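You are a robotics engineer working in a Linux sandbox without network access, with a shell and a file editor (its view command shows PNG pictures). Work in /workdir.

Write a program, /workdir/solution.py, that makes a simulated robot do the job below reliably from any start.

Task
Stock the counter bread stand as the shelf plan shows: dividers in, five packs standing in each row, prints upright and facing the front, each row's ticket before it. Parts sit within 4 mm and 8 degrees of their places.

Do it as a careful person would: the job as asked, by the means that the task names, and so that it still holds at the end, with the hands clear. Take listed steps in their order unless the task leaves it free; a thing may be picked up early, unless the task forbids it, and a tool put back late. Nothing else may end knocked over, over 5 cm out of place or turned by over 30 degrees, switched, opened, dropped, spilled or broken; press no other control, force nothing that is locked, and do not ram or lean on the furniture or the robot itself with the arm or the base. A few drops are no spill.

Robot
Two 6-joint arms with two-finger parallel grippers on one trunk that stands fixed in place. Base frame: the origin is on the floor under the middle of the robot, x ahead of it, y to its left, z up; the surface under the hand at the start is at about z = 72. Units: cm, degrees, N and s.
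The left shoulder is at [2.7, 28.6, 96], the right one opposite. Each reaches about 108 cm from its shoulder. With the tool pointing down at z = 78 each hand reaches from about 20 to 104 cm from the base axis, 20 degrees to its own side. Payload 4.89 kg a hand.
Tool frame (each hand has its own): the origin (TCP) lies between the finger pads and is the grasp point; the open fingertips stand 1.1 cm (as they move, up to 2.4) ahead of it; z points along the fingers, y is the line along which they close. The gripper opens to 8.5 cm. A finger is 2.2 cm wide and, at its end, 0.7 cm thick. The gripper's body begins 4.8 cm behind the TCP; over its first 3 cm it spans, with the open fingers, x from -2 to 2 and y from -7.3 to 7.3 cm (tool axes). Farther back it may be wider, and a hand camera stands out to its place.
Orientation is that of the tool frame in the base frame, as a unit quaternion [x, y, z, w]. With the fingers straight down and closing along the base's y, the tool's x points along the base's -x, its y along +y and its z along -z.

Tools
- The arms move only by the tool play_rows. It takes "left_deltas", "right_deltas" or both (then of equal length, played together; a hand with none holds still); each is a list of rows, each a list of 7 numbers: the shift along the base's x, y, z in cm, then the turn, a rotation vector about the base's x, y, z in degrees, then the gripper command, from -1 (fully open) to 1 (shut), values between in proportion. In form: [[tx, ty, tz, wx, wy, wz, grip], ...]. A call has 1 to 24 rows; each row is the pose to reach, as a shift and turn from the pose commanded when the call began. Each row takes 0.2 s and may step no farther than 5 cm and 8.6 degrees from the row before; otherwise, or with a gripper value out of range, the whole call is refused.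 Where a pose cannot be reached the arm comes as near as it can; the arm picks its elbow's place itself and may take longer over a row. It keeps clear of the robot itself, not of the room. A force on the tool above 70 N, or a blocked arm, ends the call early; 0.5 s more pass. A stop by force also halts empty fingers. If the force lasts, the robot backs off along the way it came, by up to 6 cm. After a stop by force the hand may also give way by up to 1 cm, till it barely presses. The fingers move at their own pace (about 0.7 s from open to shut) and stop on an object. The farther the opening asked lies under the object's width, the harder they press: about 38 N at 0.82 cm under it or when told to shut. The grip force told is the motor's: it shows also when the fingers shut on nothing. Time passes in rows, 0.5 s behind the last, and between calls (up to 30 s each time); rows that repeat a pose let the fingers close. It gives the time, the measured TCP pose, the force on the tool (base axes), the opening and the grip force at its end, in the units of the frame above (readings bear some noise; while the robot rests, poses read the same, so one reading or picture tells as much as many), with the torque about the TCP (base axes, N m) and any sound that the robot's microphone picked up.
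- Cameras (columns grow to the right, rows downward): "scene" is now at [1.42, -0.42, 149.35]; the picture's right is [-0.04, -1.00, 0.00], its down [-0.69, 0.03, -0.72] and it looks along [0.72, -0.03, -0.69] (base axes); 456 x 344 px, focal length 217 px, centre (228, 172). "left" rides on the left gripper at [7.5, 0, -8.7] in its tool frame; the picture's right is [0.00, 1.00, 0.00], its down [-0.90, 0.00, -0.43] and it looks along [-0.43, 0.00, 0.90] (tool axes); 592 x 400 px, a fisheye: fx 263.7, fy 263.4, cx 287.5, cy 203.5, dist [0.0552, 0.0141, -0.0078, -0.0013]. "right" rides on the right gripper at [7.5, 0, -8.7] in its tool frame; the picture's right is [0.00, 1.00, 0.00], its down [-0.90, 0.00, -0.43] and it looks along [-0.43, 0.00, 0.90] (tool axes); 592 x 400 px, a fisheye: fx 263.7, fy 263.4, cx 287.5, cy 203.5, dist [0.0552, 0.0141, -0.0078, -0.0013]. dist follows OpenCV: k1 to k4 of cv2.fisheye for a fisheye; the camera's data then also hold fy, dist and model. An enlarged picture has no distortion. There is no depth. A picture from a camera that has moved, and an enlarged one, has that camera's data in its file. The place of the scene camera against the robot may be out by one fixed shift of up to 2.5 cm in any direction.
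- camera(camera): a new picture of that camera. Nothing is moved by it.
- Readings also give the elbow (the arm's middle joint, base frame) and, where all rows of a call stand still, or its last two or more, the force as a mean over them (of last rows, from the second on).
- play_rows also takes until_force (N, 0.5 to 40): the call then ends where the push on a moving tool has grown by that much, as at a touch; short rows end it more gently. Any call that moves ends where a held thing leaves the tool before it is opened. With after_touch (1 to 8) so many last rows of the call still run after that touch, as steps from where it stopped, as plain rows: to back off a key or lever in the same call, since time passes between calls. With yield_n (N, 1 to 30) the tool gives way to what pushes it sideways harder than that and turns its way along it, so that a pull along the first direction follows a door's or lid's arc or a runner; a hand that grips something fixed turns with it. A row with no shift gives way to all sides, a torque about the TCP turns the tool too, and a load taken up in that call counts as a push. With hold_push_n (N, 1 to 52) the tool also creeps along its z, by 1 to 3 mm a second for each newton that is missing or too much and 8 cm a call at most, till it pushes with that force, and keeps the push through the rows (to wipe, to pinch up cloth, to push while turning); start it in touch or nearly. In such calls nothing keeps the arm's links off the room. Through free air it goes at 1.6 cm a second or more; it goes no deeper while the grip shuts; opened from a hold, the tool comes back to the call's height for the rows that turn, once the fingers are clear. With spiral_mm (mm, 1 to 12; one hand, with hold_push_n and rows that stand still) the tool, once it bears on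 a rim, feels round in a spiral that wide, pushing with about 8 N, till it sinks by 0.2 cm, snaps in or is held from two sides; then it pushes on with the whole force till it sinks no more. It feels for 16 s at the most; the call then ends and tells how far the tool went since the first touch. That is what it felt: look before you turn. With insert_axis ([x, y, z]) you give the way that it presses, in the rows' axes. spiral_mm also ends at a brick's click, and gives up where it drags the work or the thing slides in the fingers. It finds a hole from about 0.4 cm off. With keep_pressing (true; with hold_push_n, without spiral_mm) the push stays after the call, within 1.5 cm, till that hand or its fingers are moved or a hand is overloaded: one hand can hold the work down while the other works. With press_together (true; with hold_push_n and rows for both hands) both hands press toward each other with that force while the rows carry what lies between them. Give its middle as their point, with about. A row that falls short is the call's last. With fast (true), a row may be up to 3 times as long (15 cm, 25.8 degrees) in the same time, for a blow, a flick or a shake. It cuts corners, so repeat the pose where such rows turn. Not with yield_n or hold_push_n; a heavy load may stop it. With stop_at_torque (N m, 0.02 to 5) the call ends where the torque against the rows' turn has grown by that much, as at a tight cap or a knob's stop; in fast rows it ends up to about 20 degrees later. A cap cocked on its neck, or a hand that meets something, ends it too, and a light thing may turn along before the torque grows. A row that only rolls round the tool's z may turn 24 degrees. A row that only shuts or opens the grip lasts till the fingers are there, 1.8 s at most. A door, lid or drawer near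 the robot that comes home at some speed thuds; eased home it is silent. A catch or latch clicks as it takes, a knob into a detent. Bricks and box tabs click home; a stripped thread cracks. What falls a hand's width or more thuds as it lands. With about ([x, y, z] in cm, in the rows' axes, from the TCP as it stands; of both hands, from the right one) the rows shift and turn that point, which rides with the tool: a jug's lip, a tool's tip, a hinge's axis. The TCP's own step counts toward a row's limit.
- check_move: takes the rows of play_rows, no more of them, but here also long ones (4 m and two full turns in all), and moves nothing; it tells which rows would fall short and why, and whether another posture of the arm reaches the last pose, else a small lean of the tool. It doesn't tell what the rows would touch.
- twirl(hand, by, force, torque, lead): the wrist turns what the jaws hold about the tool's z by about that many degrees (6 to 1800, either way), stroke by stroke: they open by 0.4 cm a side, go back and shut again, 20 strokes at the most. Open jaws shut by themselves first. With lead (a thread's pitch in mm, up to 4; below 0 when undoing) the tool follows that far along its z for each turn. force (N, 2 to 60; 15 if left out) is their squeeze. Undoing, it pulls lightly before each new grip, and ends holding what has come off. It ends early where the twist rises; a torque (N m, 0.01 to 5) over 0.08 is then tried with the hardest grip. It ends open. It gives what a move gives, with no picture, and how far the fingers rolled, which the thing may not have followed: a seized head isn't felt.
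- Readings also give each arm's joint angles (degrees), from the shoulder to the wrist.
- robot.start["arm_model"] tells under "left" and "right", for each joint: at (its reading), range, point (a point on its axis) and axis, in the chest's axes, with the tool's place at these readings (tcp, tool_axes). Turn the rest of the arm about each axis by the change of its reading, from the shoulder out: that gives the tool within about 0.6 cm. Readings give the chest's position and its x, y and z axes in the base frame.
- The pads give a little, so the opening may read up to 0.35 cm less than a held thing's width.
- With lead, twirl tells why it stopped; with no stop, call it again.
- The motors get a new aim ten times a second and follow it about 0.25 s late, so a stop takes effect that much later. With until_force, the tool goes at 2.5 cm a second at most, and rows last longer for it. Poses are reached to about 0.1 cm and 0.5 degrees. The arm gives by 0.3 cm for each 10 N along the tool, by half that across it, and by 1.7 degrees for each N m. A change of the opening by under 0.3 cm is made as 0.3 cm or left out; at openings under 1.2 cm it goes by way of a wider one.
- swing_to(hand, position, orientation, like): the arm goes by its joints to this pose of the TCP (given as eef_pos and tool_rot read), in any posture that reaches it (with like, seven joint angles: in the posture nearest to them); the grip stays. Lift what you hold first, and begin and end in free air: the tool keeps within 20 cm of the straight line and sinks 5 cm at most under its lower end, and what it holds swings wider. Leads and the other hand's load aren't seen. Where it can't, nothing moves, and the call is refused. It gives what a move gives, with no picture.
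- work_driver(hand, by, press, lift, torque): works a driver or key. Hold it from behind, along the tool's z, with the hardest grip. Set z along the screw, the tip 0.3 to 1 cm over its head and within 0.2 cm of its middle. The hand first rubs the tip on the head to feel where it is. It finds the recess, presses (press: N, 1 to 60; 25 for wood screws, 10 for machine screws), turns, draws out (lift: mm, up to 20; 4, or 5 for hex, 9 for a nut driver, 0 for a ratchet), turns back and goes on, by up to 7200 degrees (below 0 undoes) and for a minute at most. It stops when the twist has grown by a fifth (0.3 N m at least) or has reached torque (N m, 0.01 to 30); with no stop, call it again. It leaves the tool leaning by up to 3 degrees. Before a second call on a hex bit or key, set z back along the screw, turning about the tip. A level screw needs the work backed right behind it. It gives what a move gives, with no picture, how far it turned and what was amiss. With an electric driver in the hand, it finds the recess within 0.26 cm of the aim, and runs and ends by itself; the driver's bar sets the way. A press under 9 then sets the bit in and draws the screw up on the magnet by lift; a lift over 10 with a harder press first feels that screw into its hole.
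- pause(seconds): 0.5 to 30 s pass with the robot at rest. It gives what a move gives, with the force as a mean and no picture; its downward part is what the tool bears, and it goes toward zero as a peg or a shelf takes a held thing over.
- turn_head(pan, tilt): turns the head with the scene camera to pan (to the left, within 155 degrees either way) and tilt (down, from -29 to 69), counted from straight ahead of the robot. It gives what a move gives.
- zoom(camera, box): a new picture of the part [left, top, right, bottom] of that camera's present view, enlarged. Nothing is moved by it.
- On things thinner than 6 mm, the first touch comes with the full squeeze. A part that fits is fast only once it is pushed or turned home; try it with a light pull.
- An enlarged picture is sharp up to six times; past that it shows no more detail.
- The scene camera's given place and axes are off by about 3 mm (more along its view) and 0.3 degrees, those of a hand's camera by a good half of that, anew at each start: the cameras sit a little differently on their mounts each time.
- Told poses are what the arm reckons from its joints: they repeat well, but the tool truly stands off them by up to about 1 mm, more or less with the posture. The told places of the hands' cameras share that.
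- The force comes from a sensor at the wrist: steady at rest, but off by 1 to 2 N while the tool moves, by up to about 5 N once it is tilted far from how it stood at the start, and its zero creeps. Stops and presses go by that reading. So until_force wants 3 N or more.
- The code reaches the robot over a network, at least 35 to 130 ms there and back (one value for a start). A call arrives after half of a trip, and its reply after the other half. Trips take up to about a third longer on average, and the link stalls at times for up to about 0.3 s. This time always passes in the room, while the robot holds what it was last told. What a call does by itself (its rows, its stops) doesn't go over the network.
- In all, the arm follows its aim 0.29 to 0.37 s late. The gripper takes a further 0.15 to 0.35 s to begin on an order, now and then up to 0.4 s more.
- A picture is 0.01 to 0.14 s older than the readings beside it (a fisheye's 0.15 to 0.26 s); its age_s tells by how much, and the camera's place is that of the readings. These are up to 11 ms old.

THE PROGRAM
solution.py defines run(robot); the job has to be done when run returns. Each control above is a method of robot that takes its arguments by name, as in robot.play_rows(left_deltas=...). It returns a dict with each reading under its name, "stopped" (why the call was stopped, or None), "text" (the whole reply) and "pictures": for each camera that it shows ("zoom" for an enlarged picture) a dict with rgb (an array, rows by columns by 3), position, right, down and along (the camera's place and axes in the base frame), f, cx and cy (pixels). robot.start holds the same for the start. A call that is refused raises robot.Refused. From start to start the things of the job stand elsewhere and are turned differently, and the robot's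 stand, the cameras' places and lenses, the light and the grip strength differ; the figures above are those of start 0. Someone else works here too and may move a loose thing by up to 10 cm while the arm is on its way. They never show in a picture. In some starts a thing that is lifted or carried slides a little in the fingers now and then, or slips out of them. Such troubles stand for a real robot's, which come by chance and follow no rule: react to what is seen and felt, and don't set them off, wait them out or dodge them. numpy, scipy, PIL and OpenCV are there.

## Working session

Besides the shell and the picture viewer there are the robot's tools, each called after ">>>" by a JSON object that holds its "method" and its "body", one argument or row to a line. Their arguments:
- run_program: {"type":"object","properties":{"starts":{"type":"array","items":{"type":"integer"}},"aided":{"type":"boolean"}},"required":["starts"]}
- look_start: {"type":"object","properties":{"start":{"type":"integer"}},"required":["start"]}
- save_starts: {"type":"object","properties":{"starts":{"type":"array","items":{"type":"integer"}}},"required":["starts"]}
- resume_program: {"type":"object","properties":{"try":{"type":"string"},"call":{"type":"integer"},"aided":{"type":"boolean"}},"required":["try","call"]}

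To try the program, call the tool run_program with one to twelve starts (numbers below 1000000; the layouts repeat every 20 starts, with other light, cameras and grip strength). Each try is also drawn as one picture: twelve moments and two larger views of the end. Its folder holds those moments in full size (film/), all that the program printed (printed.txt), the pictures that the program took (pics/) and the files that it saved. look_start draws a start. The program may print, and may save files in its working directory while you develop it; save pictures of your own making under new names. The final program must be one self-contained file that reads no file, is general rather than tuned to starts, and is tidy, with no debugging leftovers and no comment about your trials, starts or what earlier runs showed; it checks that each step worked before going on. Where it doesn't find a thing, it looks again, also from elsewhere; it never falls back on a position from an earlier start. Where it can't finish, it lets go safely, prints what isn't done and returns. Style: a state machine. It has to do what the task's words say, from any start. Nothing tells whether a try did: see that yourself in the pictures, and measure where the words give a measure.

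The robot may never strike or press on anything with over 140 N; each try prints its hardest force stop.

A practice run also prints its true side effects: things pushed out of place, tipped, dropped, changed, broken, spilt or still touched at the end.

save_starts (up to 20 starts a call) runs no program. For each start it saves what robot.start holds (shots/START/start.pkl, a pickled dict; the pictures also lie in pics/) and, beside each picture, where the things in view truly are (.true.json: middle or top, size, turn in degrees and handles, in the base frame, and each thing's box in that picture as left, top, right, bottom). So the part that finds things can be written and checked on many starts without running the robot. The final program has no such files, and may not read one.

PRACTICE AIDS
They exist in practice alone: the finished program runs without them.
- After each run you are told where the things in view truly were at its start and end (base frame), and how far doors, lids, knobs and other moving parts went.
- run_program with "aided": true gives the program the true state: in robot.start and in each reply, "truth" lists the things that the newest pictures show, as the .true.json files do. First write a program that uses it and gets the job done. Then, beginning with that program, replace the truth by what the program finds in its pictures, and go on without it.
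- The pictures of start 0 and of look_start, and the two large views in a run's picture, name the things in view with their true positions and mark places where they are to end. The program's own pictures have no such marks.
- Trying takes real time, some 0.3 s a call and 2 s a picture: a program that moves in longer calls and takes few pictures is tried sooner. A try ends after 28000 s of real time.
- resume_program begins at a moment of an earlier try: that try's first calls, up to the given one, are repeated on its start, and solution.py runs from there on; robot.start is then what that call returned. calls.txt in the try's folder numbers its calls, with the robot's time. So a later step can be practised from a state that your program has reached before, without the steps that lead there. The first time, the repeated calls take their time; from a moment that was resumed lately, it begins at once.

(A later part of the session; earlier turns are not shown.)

```bash
cd /workdir/dev; cat src/g_job.py
```

```text
# ---------------------------------------------------------------- what is known of the counter

# seat: the part's pose in the stand's axes.
Task = collections.namedtuple("Task", "part seat")
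# A part's way in one grip. in_the_air: seat is then a pose in the base frame; aside, touches: see Planner.first_leg.
Leg = collections.namedtuple("Leg", "cost hand grip seat in_the_air aside touches", defaults=[False, 0.0, 0])

COUNTER = np.array([(x, y, TABLE_Z + z) for x, z in ((EDGE_X, 0), (118, 28)) for y in (-72, 66)])
SWEEP = [np.array([x, y * way, TABLE_Z + 3]) for x, way in ((65, 1), (90, -1)) for y in (-50, -25, 0, 25, 50)]
MEETING_Z = TABLE_Z + 30
MEETINGS = [shift(68, 0, MEETING_Z) @ turn(z=yaw) @ turn(x=roll)
            for yaw in range(0, 360, 15) for roll in (0, -20, 20, -45, 45)]


class GiveUp(Exception):
    pass


class Counter:
    """The stand with the parts that are in it, and the shelf plan behind it."""

    def __init__(self):
        self.stand = self.plan = self.order = None
        self.placed = []

    def stand_sightings(self, view):
        guesses = headed_all_ways(view.spots("slate", TABLE_Z + 3, 25), shift(z=-3), 15)
        fits = search([STAND], view, guesses, 15, [3, 3, 1.5, 0, 0, 8])
        return [shift(z=TABLE_Z - pose[2, 3]) @ pose for pose in distinct(fits, 0.55, 10)]

    def read_plan(self, view):
        """Finds the card, and reads the rows' colours off it from left to right."""
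        label = shift(z=-4.3) @ PLAN_LEAN @ shift(y=-PLAN_COLUMNS[1])
        guesses = [shift(*spot) @ turn(z=angle) @ label
                   for spot in view.spots("yellow", TABLE_Z + 4.4, 8) for angle in range(-45, 46, 15)]
        for card in distinct(search(PLAN, view, guesses, 6, [3, 3, 0.3, 0, 0, 10]), 0.65, 0)[:1]:
            stripes = [apply(card, [(0, y + 1.1, z) for z in range(9, 24)]) for y in PLAN_COLUMNS]
            order = [max(COLOURS, key=lambda colour: view.painted(colour, stripe)) for stripe in stripes]
            if len(set(order)) == 3:
                self.plan, self.order = card, order
        return self.plan is not None

    def plan_boxes(self):
        return [] if self.plan is None else [(self.plan, *PLAN_BOX)]

    def part_boxes(self, margin=0.0, but=None):
        return [task.part.box(self.stand @ task.seat, margin) for task in self.placed if task is not but]

    def stand_boxes(self):
        return [(self.stand, *box) for box in STAND_BOXES]

    def obstacles(self):
        return [*self.plan_boxes(), *self.stand_boxes(), *self.part_boxes()]

    def in_stand(self, pose):
        return count_inside(pose[:3, 3], [(self.stand, (-14, -19, 0), (13, 19, 14))]) > 0

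    def over(self, part, seat, offset):
        """A part's pose this far, in the stand's axes, off where it is set down in a seat."""
        seat = part.as_set_down(seat)
        place = shift(*seat[:3, 3])
        return self.stand @ place @ offset @ inverse(place) @ seat

    def way_in(self, part, seat):
        """The poses that a hand has to allow for when it brings a part into a seat."""
        offsets = [shift(z=1.5) @ part.entry, *(offset for offset, _ in part.way_down)]
        leant = [offset @ turn(y=-part.play_in_hand[4]) for offset in offsets]
        return [self.over(part, seat, offset) for offset in (np.eye(4), *offsets, *leant)]

    def fit_stand(self, view, guess, spread, screens=()):
        """Fits the stand's outline together with the slots, or the dividers in them."""
        dividers = [task for task in self.placed if isinstance(task.part, Divider)]
        shapes = [STAND, *(Shape("white edge", [apply(seat, part.shapes[0].faces[0])]) for part, seat in dividers)]
        hidden = [*screens, *((guess, *box) for box in SIDE_BOXES * (len(dividers) == 2)),
                  *(task.part.box(guess @ task.seat, (0.3, 0, 0)) for task in self.placed[2:])]
        return fit(shapes + [SLOTS] * (len(dividers) < 2), [view], guess, spread, hidden)

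    def disturbed(self, task, views):
        part, seat = task.part, self.stand @ task.seat
        found = fit(part.shapes, views, seat, part.play_in_seat, self.stand_boxes() + self.part_boxes(-0.3, task))
        return found.share < 0.3 or not near(levelled(seat), levelled(found.pose), 0.65, 5.5)

    def is_foremost(self, task):
        return all(part is not task.part or seat[0, 3] >= task.seat[0, 3] for part, seat in self.placed)

    def tasks(self):
        """The job in the plan's order. The middle row comes last, so that packs can change hands in it."""
        divider, packs = Divider(), [Pack(colour) for colour in self.order]
        return ([Task(divider, shift(1.9, y, 4.9)) for y in SLOT_Y]
                + [Task(packs[row], shift(8.78 - 3.65 * place, ROW_Y[row], 5.7) @ turn(y=15))
                   for row in (0, 2, 1) for place in range(5)]
                + [Task(Ticket(colour), shift(-12.25, y, 3.0)) for colour, y in zip(self.order, ROW_Y)])

    def stops(self, part):
        """Free seats where a part can be left for another hand or grip."""
        def count(y):
            return sum(isinstance(task.part, type(part)) and abs(task.seat[1, 3] - y) < 3 for task in self.placed)

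        if isinstance(part, Pack):
            return [shift(-6.5, y, 5.7) for y in ROW_Y if count(y) < 4]
        if isinstance(part, Ticket):
            return [shift(-12.25, y, 3.0) @ turn(z=yaw) for y in ROW_Y if not count(y) for yaw in (0, 180)]
        return []


def raised(tool, distance):
    """The tool drawn upward in the plane of its pads."""
    return shift(*(distance * frame(UP, tool[:3, 1])[:3, 0])) @ tool


def cheapest(legs):
    return min([Leg(np.inf, None, None, None), *legs], key=lambda leg: leg.cost)


class Planner:
    """Finds the easiest way to bring a part to its seat: straight, by way of a stop, or from hand to hand."""

    def __init__(self, counter, hands, task):
        part = self.part = task.part
        self.hands, self.obstacles = hands, counter.obstacles()

        def legs_into(seat):
            return [Leg(cost, *hold, seat) for hold, cost in self.holds(counter.way_in(part, seat), part.grips).items()]

        straight = [leg for symmetry in part.symmetries for leg in legs_into(task.seat @ symmetry)]
        self.legs = list(straight)
        for legs in map(legs_into, counter.stops(part)):
            onward = self.joined({(leg.hand, leg.grip): leg.cost for leg in legs}, straight)
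            self.legs += [leg._replace(cost=leg.cost + 3 + onward.cost) for leg in legs]

    def holds(self, poses, grips, clearance=3.5):
        """What it costs to hold the part in all these poses, for each hand and grip that can."""
        costs = {}
        for grip in grips:
            tools, corners = [pose @ grip.pose for pose in poses], gripper_corners(grip.width + self.part.let_go)
            corners, slant = np.array([apply(tool, corners) for tool in tools]), angle_between(tools[0][:3, 2], -UP)
            if slant > 60 or corners[..., 2].min() < TABLE_Z + clearance or count_inside(corners, self.obstacles):
                continue
            for hand in self.hands:
                spare = hand.arm.spare(shift(z=max(TRAVEL_Z - tools[0][2, 3], 8)) @ tools[0], *tools)
                if spare > 0.4:
                    across = abs(tools[0][1, 3] - hand.arm.base[1])
                    costs[hand, grip] = grip.cost / 2 + slant / 30 + max(0.0, 1 - spare / 2) + across / 100
        return costs

    @staticmethod
    def joined(holds, legs):
        """The cheapest of the legs that begin with one of the holds."""
        return cheapest(leg._replace(cost=leg.cost + holds.get((leg.hand, leg.grip), np.inf)) for leg in legs)

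    def first_leg(self, source, crowd, failures):
        """The leg that takes the part up, if possible by a grip that hasn't failed yet.

        A stray part has a crowd of points round it. To touch fewer, the open fingers may come down a little aside."""
        part, pose = self.part, self.part.as_gripped(source)
        grips, clearance = (part.grips, 3.5) if crowd is None else (part.grips + part.edge_grips, 0.6)
        legs = []
        for (hand, grip), cost in self.holds([pose], grips, clearance).items():
            onward = [self.offer(hand, grip)] if grip in part.edge_grips else self.legs
            leg, tool = self.joined({(hand, grip): cost + 2 * failures[grip]}, onward), pose @ grip.pose
            if crowd is None:
                legs.append(leg)
                continue
            pinched = count_inside(crowd, gripper_boxes(tool, grip.width))
            for aside in np.array([0, -0.5, 0.5]) * (grip.ajar - grip.width - 0.5 * (not grip.soft)):
                touches = (pinched + 2 * count_inside(crowd, hand_boxes(tool @ shift(y=aside), grip.ajar))) / 3
                legs.append(leg._replace(cost=leg.cost + touches / 6 + abs(aside), aside=aside, touches=touches))
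        return cheapest(legs)

    def way_out(self, source, crowd):
        """The hand that drags a stray part into the open, its pose with the fingertips in the part, and the shift."""
        part, ways = self.part, [(np.inf, None, None, None)]
        top = part.body(source)[:, 2].max() - source[2, 3]
        for angle in range(0, 360, 30):
            spot = frame(source[:3, part.half.argmax()], UP, source[:3, 3]) @ turn(z=angle) @ shift(x=-part.half[2] / 2)
            holds = {hold: cost + count_inside(crowd, gripper_boxes(shift(z=top) @ spot @ hold[1].pose, 0.0)) / 6
                     for hold, cost in self.holds([shift(z=top) @ spot], FINGERTIPS, 0.6).items()}
            bumps = 0
            for distance in (3, 6, 9, 12) if holds else ():
                way, (hand, grip) = shift(*(distance * spot[:3, 0])), min(holds, key=holds.get)
                moved = part.as_gripped(way @ source)
                bumps += count_inside(crowd, [part.box(moved)]) / 30
                cramped = part.cramped(moved, crowd) / 60 + max(EDGE_X + 7 - moved[0, 3], 0)
                cramped += 8 * (not self.holds([moved], part.edge_grips, 0.6))
                ways.append((holds[hand, grip] + distance + bumps + cramped, hand, spot @ grip.pose, way))
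        return min(ways, key=lambda way: way[0])[1:]

    def offer(self, hand, grip):
        """The leg that ends with the part held out to the other hand."""
        inward, grips = (1, -1.2 * np.sign(hand.arm.base[1]), -0.1), self.grips_beside(grip)
        offers = [Leg(8 + angle_between((pose @ grip.pose)[:3, 2], inward) / 12, hand, grip, pose, True)
                  for pose in MEETINGS]
        return cheapest(leg._replace(cost=leg.cost + self.take_over(leg, grips).cost)
                        for leg in offers if leg.cost < 11.5 and hand.arm.spare(leg.seat @ grip.pose) > 2)

    def grips_beside(self, first):
        """The grips by which a second hand can take the part without touching the first."""
        body = np.concatenate([filled(pose, np.subtract(low, 0.35), np.add(high, 0.35))
                               for pose, low, high in hand_boxes(first.pose, first.width)])
        return [grip for grip in self.part.grips if not count_inside(body, hand_boxes(grip.pose, grip.ajar))]

    def take_over(self, offer, grips):
        """The leg by which the other hand takes what is held out."""
        return self.joined(self.holds([offer.seat], grips), [leg for leg in self.legs if leg.hand is not offer.hand])


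# ---------------------------------------------------------------- the state machine

class Job:
    """Each state is a method that does one step, checks it and returns the next state."""

    VISITS = 20

    def __init__(self, robot):
        self.link = Link(robot)
        self.hands = [Hand(self.link, side) for side in ("left", "right")]
        self.cameras = {hand: HandCamera(hand) for hand in self.hands}
        self.scene = SceneCamera(self.link)
        self.counter = Counter()
        self.todo, self.undone, self.disturbed = [], [], []
        self.repairs_left = 4
        self.visits, self.failures = collections.Counter(), collections.Counter()   # of states, of grips; per task
        self.overview = None                          # the newest view of the whole counter
        self.loose = collections.defaultdict(list)    # the poses of the parts to take, the next one first
        self.last_seen = []                           # spots at which to look first
        self.left_behind = collections.defaultdict(list)   # spots where a part was lost or let lie
        self.seen = None                              # the pose of a part that was set down or traced
        self.crowd = None                             # boxes of the things round it, if it was traced
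        self.hand, self.leg = self.hands[0], None     # the hand over the counter, and what is planned for the part
        self.held = self.taken_at = None              # the part's pose in the tool's axes; the tool's when taking it up
        self.probe = np.eye(4)                        # a shift of the seat, found by touch or by trial

    def run(self):
        state = self.prepare
        while state:
            self.visits[state] += 1
            try:
                if self.visits[state] > self.VISITS:
                    raise GiveUp(f"the step '{state.__name__}' does not succeed")
                state = state()
            except (GiveUp, self.link.robot.Refused) as reason:
                print(f"Trouble: {reason}.")
                way_out = {self.give_up: self.finish, self.finish: None}
                state = way_out.get(state, self.give_up if self.todo else self.finish)
        undone = ", ".join(task.part.name for task in self.disturbed + self.undone + self.todo)
        print(f"Not done: {undone or 'the whole job'}." if undone or not self.counter.order else "The stand is stocked.")

    # -- helpers

    @property
    def task(self):
        return self.todo[0]

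    @property
    def part(self):
        return self.task.part

    def begin_task(self):
        self.visits.clear()
        self.failures.clear()
        self.crowd, self.last_seen = None, []

    def planner(self):
        return Planner(self.counter, self.hands, self.task)

    def use(self, hand):
        """Only one hand works over the counter at a time."""
        if hand is not self.hand:
            self.hand.park()
            self.hand = hand
        return hand

    def look(self, box=None):
        return self.cameras[self.hand].look(box)

    def views_of(self, spots, distance, glance=13, yaw=0):
        """One view after the other of the spots, each from the free hand on its side."""
        free = [hand for hand in self.hands if self.held is None or hand is not self.leg.hand]
        for index, spot in enumerate(spots):
            if any(np.linalg.norm(spot - other) < 5 for other in spots[:index]):
                continue
            for hand in sorted(free, key=lambda hand: abs(hand.arm.base[1] - spot[1]) - 20 * (hand is self.hand)):
                pose = hand.viewpoint(spot, distance, glance, yaw)
                if pose is not None and not self.use(hand).travel(pose, FULL_OPENING):
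< truncated lines 285-452 >
...      if self.loose[self.part]:
                    return self.approach
            if again and self.traced(group):
                return self.judge
        if again:
            raise GiveUp(f"a {self.part.name} is not to be found")
        return self.find

    def approach(self):
        """Picks a hand and a grip, and hovers over the part.

        One that has fallen into a tight spot is dragged out; one that can't be had waits till its fellows are gone."""
        poses, failures = self.loose[self.part], sum(self.failures.values())
        self.leg = self.planner().first_leg(poses[0], self.crowd, self.failures)
        fallen = self.crowd is not None and self.leg.grip not in self.part.grips
        tight = fallen and self.visits[self.drag] < failures + 3 * (self.leg.cost == np.inf or self.leg.touches > 4)
        waits = isinstance(self.part, Divider) if tight else self.leg.cost == np.inf or failures > 2
        if waits and len(poses) > 1 and not self.counter.in_stand(poses[0]):
            self.left_behind[self.part].insert(0, poses.pop(0)[:3, 3])
            self.failures.clear()
            self.crowd = None
            return self.approach
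        if tight:
            return self.drag
        if self.leg.cost == np.inf:
            raise GiveUp(f"no hand can bring the {self.part.name} to its place")
        note("leg", self.leg.hand.side, (self.part.grips + self.part.edge_grips).index(self.leg.grip), self.leg.cost, self.leg.aside, self.leg.touches, len(poses))
        hover = raised(self.part.as_gripped(poses[0]) @ self.leg.grip.pose, 8)
        if self.use(self.leg.hand).travel(hover, self.leg.grip.ajar):
            self.failures[self.leg.grip] += 1
            return self.approach
        return self.aim if self.crowd is None else self.grasp

    def drag(self):
        """Rests the shut fingers lightly on a fallen part, and draws it along."""
        hand, tool, way = self.planner().way_out(self.loose[self.part][0], self.crowd)
        if hand is None or self.use(hand).travel(raised(tool, 10), 0.0):
            return self.approach
        self.last_seen = [(way @ self.loose[self.part].pop(0))[:3, 3]]
        hand.go(raised(tool, 4.5), 1.5)
        hand.feel(raised(tool, -1), 0.1)
        note("drag", self.leg.cost, self.leg.touches, way[:2, 3], (hand.pose - tool)[2, 3])
        hand.play([hand.pose] * 4 + hand.line(hand.pose, way @ hand.pose, 0.2), hold_push_n=3)
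        note("dragged", hand.force, (hand.pose - tool)[:3, 3])
        hand.go(raised(hand.pose, 8), 1.5)
        return self.trace

    def aim(self):
        """Looks again, and goes on only if the part is right under the fingers."""
        (source, *others), view = self.loose[self.part], self.look()
        if self.counter.in_stand(source):
            found = fit(self.part.shapes, [view], source, self.part.play_in_seat)
            seen = [found.pose, *others] if found.share > 0.4 else []
        else:
            seen = self.loose_parts(view, source)
        self.loose[self.part], self.last_seen = seen, [source[:3, 3]]
        if not seen:
            return self.trace
        note("part", self.part.name, 1, seen[0])
        return self.grasp if near(levelled(seen[0]), levelled(source), 1.5, 6) else self.approach

    def grasp(self):
        source = self.loose[self.part].pop(0)
        self.last_seen = [source[:3, 3]]
        if not self.seize(self.leg, self.part.as_gripped(source)):
            return self.trace
        self.taken_at = self.hand.pose
        return self.carry

    def carry(self):
        hand, leg = self.use(self.leg.hand), self.leg
        hand.go(shift(z=3) @ hand.pose, 1)
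        goal, height = (leg.seat @ inverse(self.held), MEETING_Z) if leg.in_the_air else (self.lookout(), TRAVEL_Z)
        stopped = self.holding() and hand.travel(goal, height=height)
        if not self.holding():
            return self.lost
        if stopped:
            return self.carry
        return self.check_offer if leg.in_the_air else self.align

    def check_offer(self):
        """The other hand looks at the print on what is held out; if that is askew, it is held out anew."""
        giver = self.leg
        self.hand = next(hand for hand in self.hands if hand is not giver.hand)
        patience = self.visits[self.check_offer]
        found = not isinstance(self.part, Divider) and self.traced([giver.seat[:3, 3]])
        if found and not near(self.seen, giver.seat, 0.6 + patience / 5, 10 + 5 * patience):
            held = inverse(giver.hand.pose) @ self.seen
            leg = self.planner().offer(giver.hand, dataclasses.replace(giver.grip, pose=inverse(held)))
            if leg.cost == np.inf:
                raise GiveUp(f"the {self.part.name} cannot change hands")
            self.leg, self.held = leg, held
            return self.carry
        return self.take_over if self.holding() else self.lost

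    def take_over(self):
        giver, planner = self.leg, self.planner()
        taker = planner.take_over(giver, planner.grips_beside(giver.grip))
        if taker.hand.travel(raised(giver.seat @ taker.grip.pose, 8), taker.grip.ajar):
            return self.check_offer
        if not self.seize(taker, giver.seat):
            return self.check_offer
        giver.hand.grip(giver.grip.ajar)
        giver.hand.go(giver.hand.pose @ shift(z=-10), 1)
        giver.hand.park()
        return self.carry

    def align(self):
        """Measures the stand, and the part in the fingers, in one picture."""
        view, tool = self.look(WIDEST if isinstance(self.part, Divider) else WIDE), self.hand.pose
        if self.measure_stand(view, [self.part.box(tool @ self.held, 0.4)]) < 0.45 and not self.visits[self.survey]:
            return self.survey
        found = self.part.fit_in_hand(view, tool @ self.held)
        note("part", self.part.name, found.share, found.pose)
        if found.share > 0.3:
            self.held = inverse(tool) @ found.pose
        return self.revise if self.skew(self.leg.grip) > 10 else self.enter

    def revise(self):
        """A part that has rolled in the fingers goes the way that suits this grip. If none does, the floor levels it."""
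        planner, seat = self.planner(), self.leg.seat
        leg = planner.joined({(self.hand, grip): self.skew(grip) / 3 for grip in self.part.grips}, planner.legs)
        self.leg = leg if leg.cost < 20 else self.leg
        note("revised", leg.cost, self.skew(self.leg.grip), self.leg.seat[:3, 3])
        if self.skew(self.leg.grip) > 10:
            self.held = inverse(self.leg.grip.pose)
        return self.enter if near(self.leg.seat, seat, 0.1, 1) else self.carry

    def enter(self):
        """Brings the part to just over its seat."""
        hand, part = self.hand, self.part
        self.probe = part.probes[self.visits[self.back_out] % len(part.probes)]
        entry = self.tool_for(part.entry)
        if hand.follow([(shift(z=max(self.height_over(part.entry), 0)) @ entry, 2), (entry, 1.5)]):
            return self.back_out
        return self.perch if isinstance(part, Divider) else self.insert

    def perch(self):
        """Stands a divider in its slots with its nose on the front wall, and grips it anew in case it has slid.

        If the slots then press it sideways, the hand is off their middle."""
        hand, perch = self.hand, self.part.perch
        hand.go(self.tool_for(shift(z=1) @ perch), 0.4, until_force=5)
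        short = hand.feel(self.tool_for(shift(z=-0.7) @ perch), 0.15)
        note("sag", self.height_over(perch), hand.force)
        if not 0 < short < 4.5:
            return self.back_out
        hand.grip(self.leg.grip.ajar)
        hand.go(self.tool_for(perch), 0.4, until_force=5)
        unloaded = hand.force
        hand.close(self.leg.grip)
        self.probe = shift(y=GIVE * (hand.force - unloaded) @ self.counter.stand[:3, 1]) @ self.probe
        note("sides", self.probe[1, 3], 0)
        return self.feel_wall

    def feel_wall(self):
        """Lifts the divider a little and backs it up to the stand's back wall, till it gets no farther."""
        start, wall, beyond = (self.tool_for(nose_down(5, x, 5.0)) for x in (-0.7, 0, 1.3))
        if self.hand.go(start, 0.7):
            return self.back_out
        if self.hand.feel(beyond, 0.06) > 1.3:
            self.hand.feel(beyond, 0.06)
        felt = (self.hand.pose - wall)[:3, 3] @ self.counter.stand[:3, 0]
        note("wall", felt, self.hand.force)
        self.probe = shift(x=felt - 0.04) @ self.probe
        return self.insert if self.holding() else self.lost

    def insert(self):
        part = self.part
        self.hand.follow([(self.tool_for(pose), step) for pose, step in part.way_down], until_force=part.push)
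        note("in", (self.hand.pose - self.tool_for(np.eye(4)))[:3, 3], self.hand.force)
        height = self.height_over(np.eye(4))
        if self.holding() and height < 0.6 + part.leeway * min(self.visits[self.back_out], 2):
            return self.release
        return self.feel_slot if self.holding() and height < 1.6 and isinstance(part, Ticket) else self.back_out

    def feel_slot(self):
        """A ticket that stands on its holder's rim feels round for the slot."""
        self.hand.play([self.hand.pose] * 2, hold_push_n=6, spiral_mm=4, insert_axis=[0, 0, -1])
        off = (self.hand.pose - self.tool_for(np.eye(4)))[:3, 3] @ self.counter.stand[:3, :3]
        note("in", off, self.hand.force)
        self.probe = shift(*off[:2]) @ self.probe
        return self.release if self.holding() and off[2] < 0.45 else self.back_out

    def back_out(self):
        """The part has caught on something: it is lifted, and brought up again."""
        if not self.holding():
            return self.lost
        self.hand.go(shift(z=max(1 - self.height_over(self.part.entry), 0)) @ self.hand.pose, 1)
        return self.carry

    def release(self):
        hand, part = self.hand, self.part
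        upright, self.held = self.tool_for(np.eye(4)), None
        hand.grip(self.leg.grip.width + part.let_go)
        hand.follow([(shift(z=lift) @ upright, step) for lift, step in ((1.7, 0.35), (3.8, 0.7), (9, 2))])
        return self.verify

    def verify(self):
        """Looks at what was set down; at a ticket from the front, as only there it shows whether it is level."""
        part, stand = self.part, self.counter.stand
        place = part.as_set_down(self.leg.seat)
        spots = [apply(stand, place[:3, 3])] if isinstance(part, Ticket) else []
        view = next(self.views_of(spots, 27, part.glance, heading(stand)), None)
        return self.judge if self.measure_part(place, view) else self.trace

    def judge(self):
        """A part that is not in its seat is taken up again; a pack in its seat has to lean like its fellows."""
        if not self.part.is_in(self.counter.stand @ self.task.seat, self.seen):
            self.loose[self.part].insert(0, self.seen)
            return self.approach
        if isinstance(self.part, Pack) and not 9 < roll_and_lean(self.seen)[1] < 21.5 and self.visits[self.lean] < 3:
            return self.lean
        return self.tick_off

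    def lean(self):
        """With the shut fingers, tips an upright pack back, or pushes in the foot of one that slouches."""
        hand, grip, stand = self.use(self.leg.hand), self.leg.grip, self.counter.stand
        middle = shift(*self.seen[:3, 3]) @ turn(z=heading(stand))

        def at(x, z):
            return middle @ shift(x, 0, z) @ grip.pose

        if roll_and_lean(self.seen)[1] < 15:
            height, end = 1.5, 0.3 * self.visits[self.lean] - 1.75
        else:
            height, end = -0.5, (inverse(middle) @ stand @ self.task.seat)[0, 3] - 2.6
        hand.travel(at(-3.2, 8), 0.0)
        hand.go(at(-3.2, 3.5), 1)
        hand.follow([(at(-3.2, height), 0.5), (at(end, height), 0.25)], until_force=4)
        hand.follow([(at(end - 0.4, height + 0.5), 0.5), (at(end + 1.4, 9), 2)])
        hand.grip(grip.ajar)
        return self.judge if self.measure_part(self.task.seat) else self.trace

    def tick_off(self):
        done = self.todo.pop(0)
        self.counter.placed.append(done)
        self.begin_task()
        return self.choose if self.todo and isinstance(self.part, type(done.part)) else self.inspect

    def lost(self):
        """The part has left the fingers."""
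        self.held, self.last_seen = None, [np.append(self.leg.hand.pose[:2, 3], TABLE_Z + 3)]
        self.left_behind[self.part] += self.last_seen
        self.use(self.leg.hand)
        return self.trace

    def trace(self):
        """Looks for the part in any posture near where it was last."""
        return self.judge if self.traced(self.last_seen) else self.find

    def give_up(self):
        """Puts back what is held, and goes on without this kind of part if the rest can do without it."""
        if self.held is not None:
            hand = self.use(self.leg.hand)
            hand.travel(shift(z=8) @ self.taken_at)
            hand.go(self.taken_at, 0.4, until_force=4)
            hand.grip(self.leg.grip.ajar)
            self.held = None
        dropped = [task for task in self.todo if task.part is self.part or isinstance(self.part, Divider)]
        self.undone += dropped
        self.todo = self.todo[len(dropped):]
        self.begin_task()
        return self.choose

    def inspect(self):
        """Looks over the packs. One that was disturbed after it had been placed is seen to again if it can be had."""
        counter = self.counter
        packs = [task for task in counter.placed if isinstance(task.part, Pack)]
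        spots = [apply(counter.stand, (-3, y, 5)) for y in SLOT_Y if packs]
        views = list(self.views_of(spots, 27, 25, heading(counter.stand)))
        if views:
            self.measure_stand(views[-1])
            self.disturbed = [task for task in packs if counter.disturbed(task, views)]
            note("disturbed", [(task.part.name, task.seat[0, 3]) for task in self.disturbed])
        task = next(filter(counter.is_foremost, self.disturbed), None)
        if task is None or not self.repairs_left:
            return self.choose if self.todo else self.finish
        counter.placed = [other for other in counter.placed if other is not task]
        self.todo, self.disturbed, self.repairs_left = [task, *self.todo], [], self.repairs_left - 1
        self.begin_task()
        return self.revisit

    def revisit(self):
        """Hovers over a part as if it had just been set down."""
        leg = self.leg = cheapest(self.planner().legs)
        if leg.cost == np.inf:
            raise GiveUp(f"no hand reaches the disturbed {self.part.name}")
        tool = self.counter.over(self.part, leg.seat, shift(z=9)) @ leg.grip.pose
        return self.revisit if self.use(leg.hand).travel(tool, leg.grip.ajar) else self.verify

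    def finish(self):
        self.hand.park()


def run(robot):
    Job(robot).run()
```

```bash
cd /workdir/dev; sed -n 283,455p src/g_job.py
```

```text
                pose = hand.viewpoint(spot, distance, glance, yaw)
                if pose is not None and not self.use(hand).travel(pose, FULL_OPENING):
                    yield self.look()
                    break

    def look_over_counter(self):
        self.hand.park()
        self.overview = self.scene.look(COUNTER, self.counter.plan_boxes())
        return self.overview

    def loose_parts(self, view, expected=None):
        """The parts of the present kind that are not in their seats. A file of packs goes on beyond the view."""
        view.screens += self.counter.part_boxes(0.2)
        poses = [pose for pose in self.part.sightings(view, expected)
                 if not count_inside(pose[:3, 3], self.counter.part_boxes(0.3) + self.counter.plan_boxes())]
        while isinstance(self.part, Pack) and 0 < len(poses) < sum(task.part is self.part for task in self.todo):
            poses.append(levelled(poses[-1]) @ shift(x=CARTON_PITCH) @ turn(y=15))
        return poses

    def look_round(self, spot):
        """Views of a spot from three sides, and the likeliest pose of the part in them, whatever its posture."""
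        part, counter = self.part, self.counter
        views = [view for yaw in (-100, 0, 100) for view in self.views_of([spot], 28, part.stray_glance, yaw)]
        if len(views) < 2:
            return views, Fit(shift(*spot), 0.0)
        known = [(other.skin, counter.stand @ seat) for other, seat in counter.placed]
        found = locate(part.skin, views, strewn(spot, 12), known + [(part.skin, pose) for pose in self.loose[part]])
        note("part", part.name, found.share, found.pose)
        return views, found

    def traced(self, spots):
        """Looks round one spot after the other till the part shows. What shows far off a spot gets a closer look."""
        part = self.part
        for spot in spots:
            views, found = self.look_round(spot)
            if found.share > 0.75 * part.least_evidence and np.linalg.norm(found.pose[:2, 3] - spot[:2]) > 8:
                views, found = self.look_round(found.pose[:3, 3])
            if found.share > part.least_evidence:
                self.seen, self.last_seen = part.right_way_up(found.pose, views), [found.pose[:3, 3]]
                self.crowd = self.crowd_round(self.seen, views)
                return True
        return False

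    def crowd_round(self, pose, views):
        """Points in the things that stand round a part."""
        bodies = [kind.body(other) for kind in dict.fromkeys(task.part for task in self.todo)
                  for other in self.loose[kind] or kind.sightings(views[1]) if apart(other, pose)[0] > 3]
        fixed = [filled(*box) for box in self.counter.obstacles()]
        points = np.concatenate([woodwork(views, pose[:3, 3]), *bodies, *fixed])
        beyond = np.abs(apply(inverse(pose), points)) - self.part.half
        return points[(beyond.max(1) > 0) & (beyond.max(1) < 15)]

    def holding(self):
        return self.leg.hand.holds(self.leg.grip)

    def skew(self, grip):
        """How far the held part is turned from where this grip would have it."""
        return angle_between(grip.pose[1, :3], self.held[:3, 1])

    def seize(self, leg, pose):
        """Goes down over a part and closes the fingers on it. If they don't hold it, they come up again."""
        hand, grip = leg.hand, leg.grip
        pose = pose @ shift(*(leg.aside * grip.pose[:3, 1]))
        tool = pose @ grip.pose
        short = np.inf if hand.go(raised(tool, 4.5), 1.5) else hand.feel(tool, 0.15)
        if short < 0.9:
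            if short:
                short += 0.15
                hand.go(raised(tool, short))
            hand.close(grip)
            note("seize", short, hand.opening, hand.squeeze, hand.force)
            if hand.holds(grip):
                self.leg, self.held = leg, inverse(raised(tool, short)) @ pose
                return True
            hand.grip(grip.ajar)
        hand.go(raised(tool, 8), 2)
        self.failures[grip] += 1
        return False

    def measure_stand(self, view, screens=(), guess=None):
        """Tells what share of the stand the view shows where it was, or near a guess; a good fit updates its pose."""
        guess = self.counter.stand if guess is None else guess
        found = self.counter.fit_stand(view, guess, [0.3, 0.3, 0.04, 0, 0, 0.6], screens)
        note("stand", found.share, found.pose)
        if found.share > 0.6:
            self.counter.stand = shift(z=TABLE_Z - found.pose[2, 3]) @ found.pose
        return found.share

    def measure_part(self, place, view=None):
        """Measures the part's pose near a place in the stand; False if it doesn't show there."""
        part, counter, view = self.part, self.counter, view or self.look()
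        self.measure_stand(view, [part.box(counter.stand @ place, (1, 0, 0))])
        found = fit(part.shapes, [view], counter.stand @ place, part.play_in_seat, counter.stand_boxes())
        note("part", part.name, found.share, found.pose)
        self.seen, self.crowd, self.last_seen = found.pose, None, [found.pose[:3, 3]]
        return found.share > part.least_share

    def tool_for(self, offset):
        """The tool's pose that has the held part this far off its seat, in the stand's axes."""
        return self.counter.over(self.part, self.leg.seat, self.probe @ offset) @ inverse(self.held)

    def lookout(self):
        """Beside the seat and over everything, with the camera between the slots or straight over a divider."""
        stand, over = self.counter.stand, self.tool_for(shift(z=14.4 - self.leg.seat[2, 3]))
        camera = inverse(stand) @ over @ CAMERA_ON_TOOL
        for y in [0] if isinstance(self.part, Divider) else sorted(SLOT_Y, key=lambda y: abs(y - camera[1, 3])):
            pose = shift(*((y - camera[1, 3]) * stand[:3, 1])) @ over
            if abs(y + 25 * camera[1, 2]) < 18 and self.hand.arm.spare(pose) > 0.5 and self.hand.passes(pose):
                return pose
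        return over

    def height_over(self, offset):
        return (self.hand.pose - self.tool_for(offset))[2, 3]

    # -- states

    def prepare(self):
        for hand in self.hands:
            self.cameras[hand].calibrate()
            hand.park()
        return self.survey

    def survey(self):
        """Finds the stand where it was, with the scene camera or with a hand's, and measures it from close by."""
        counter, overview = self.counter, self.look_over_counter()
        sightings = map(counter.stand_sightings, itertools.chain([overview], self.views_of(SWEEP[:5], 45)))
        former = [] if counter.stand is None else [counter.stand]
        for rough in itertools.chain(former, itertools.chain.from_iterable(sightings)):
            for view in self.views_of([rough[:3, 3]], 36):
                nearer = fit([STAND], [view], slide(STAND, view, rough, 14).pose, [2, 2, 0.1, 0, 0, 3],
                             reaches=(24, 12, 6, 3)).pose
                if any(self.measure_stand(view, guess=guess) > 0.6 for guess in (*former, nearer)):
                    self.scene.calibrate(overview, counter.stand)
                    return self.choose if counter.order else self.read_plan
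        raise GiveUp("the stand is not to be found")

    def read_plan(self):
        counter = self.counter
        views = itertools.chain([self.overview], self.views_of([spot + (10, 0, 8) for spot in SWEEP[5:]], 45, 60))
        if not any(map(counter.read_plan, views)):
            raise GiveUp("the shelf plan is not to be found")
        for hand in self.hands:
            hand.tall_things = counter.plan_boxes()
        self.todo = counter.tasks()
        self.begin_task()
        return self.true_up

    def true_up(self):
        for hand in sorted(self.hands, key=lambda hand: hand is not self.hand):
            self.cameras[self.use(hand)].true_up(self.counter.stand)
        return self.choose

    def choose(self):
        if not self.todo:
            return self.inspect
        if self.held is not None:
            return self.carry
        return self.approach if self.loose[self.part] else self.find

    def find(self):
        """Has a hand look where the part was last, where the scene camera gives a clue, and at last all over."""
        again, self.crowd = self.visits[self.find] > 1, None
        if again:
            self.look_over_counter()
        self.overview.screens = self.counter.plan_boxes() + self.counter.part_boxes(0.5)
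        spots = self.last_seen + self.left_behind[self.part][:2] + self.part.clues(self.overview)
        for group in (spots, SWEEP) if again else (spots,):
            for view in self.views_of(group, 27, self.part.glance):
                self.loose[self.part] = self.loose_parts(view)
                if self.loose[self.part]:
                    return self.approach
            if again and self.traced(group):
                return self.judge
```

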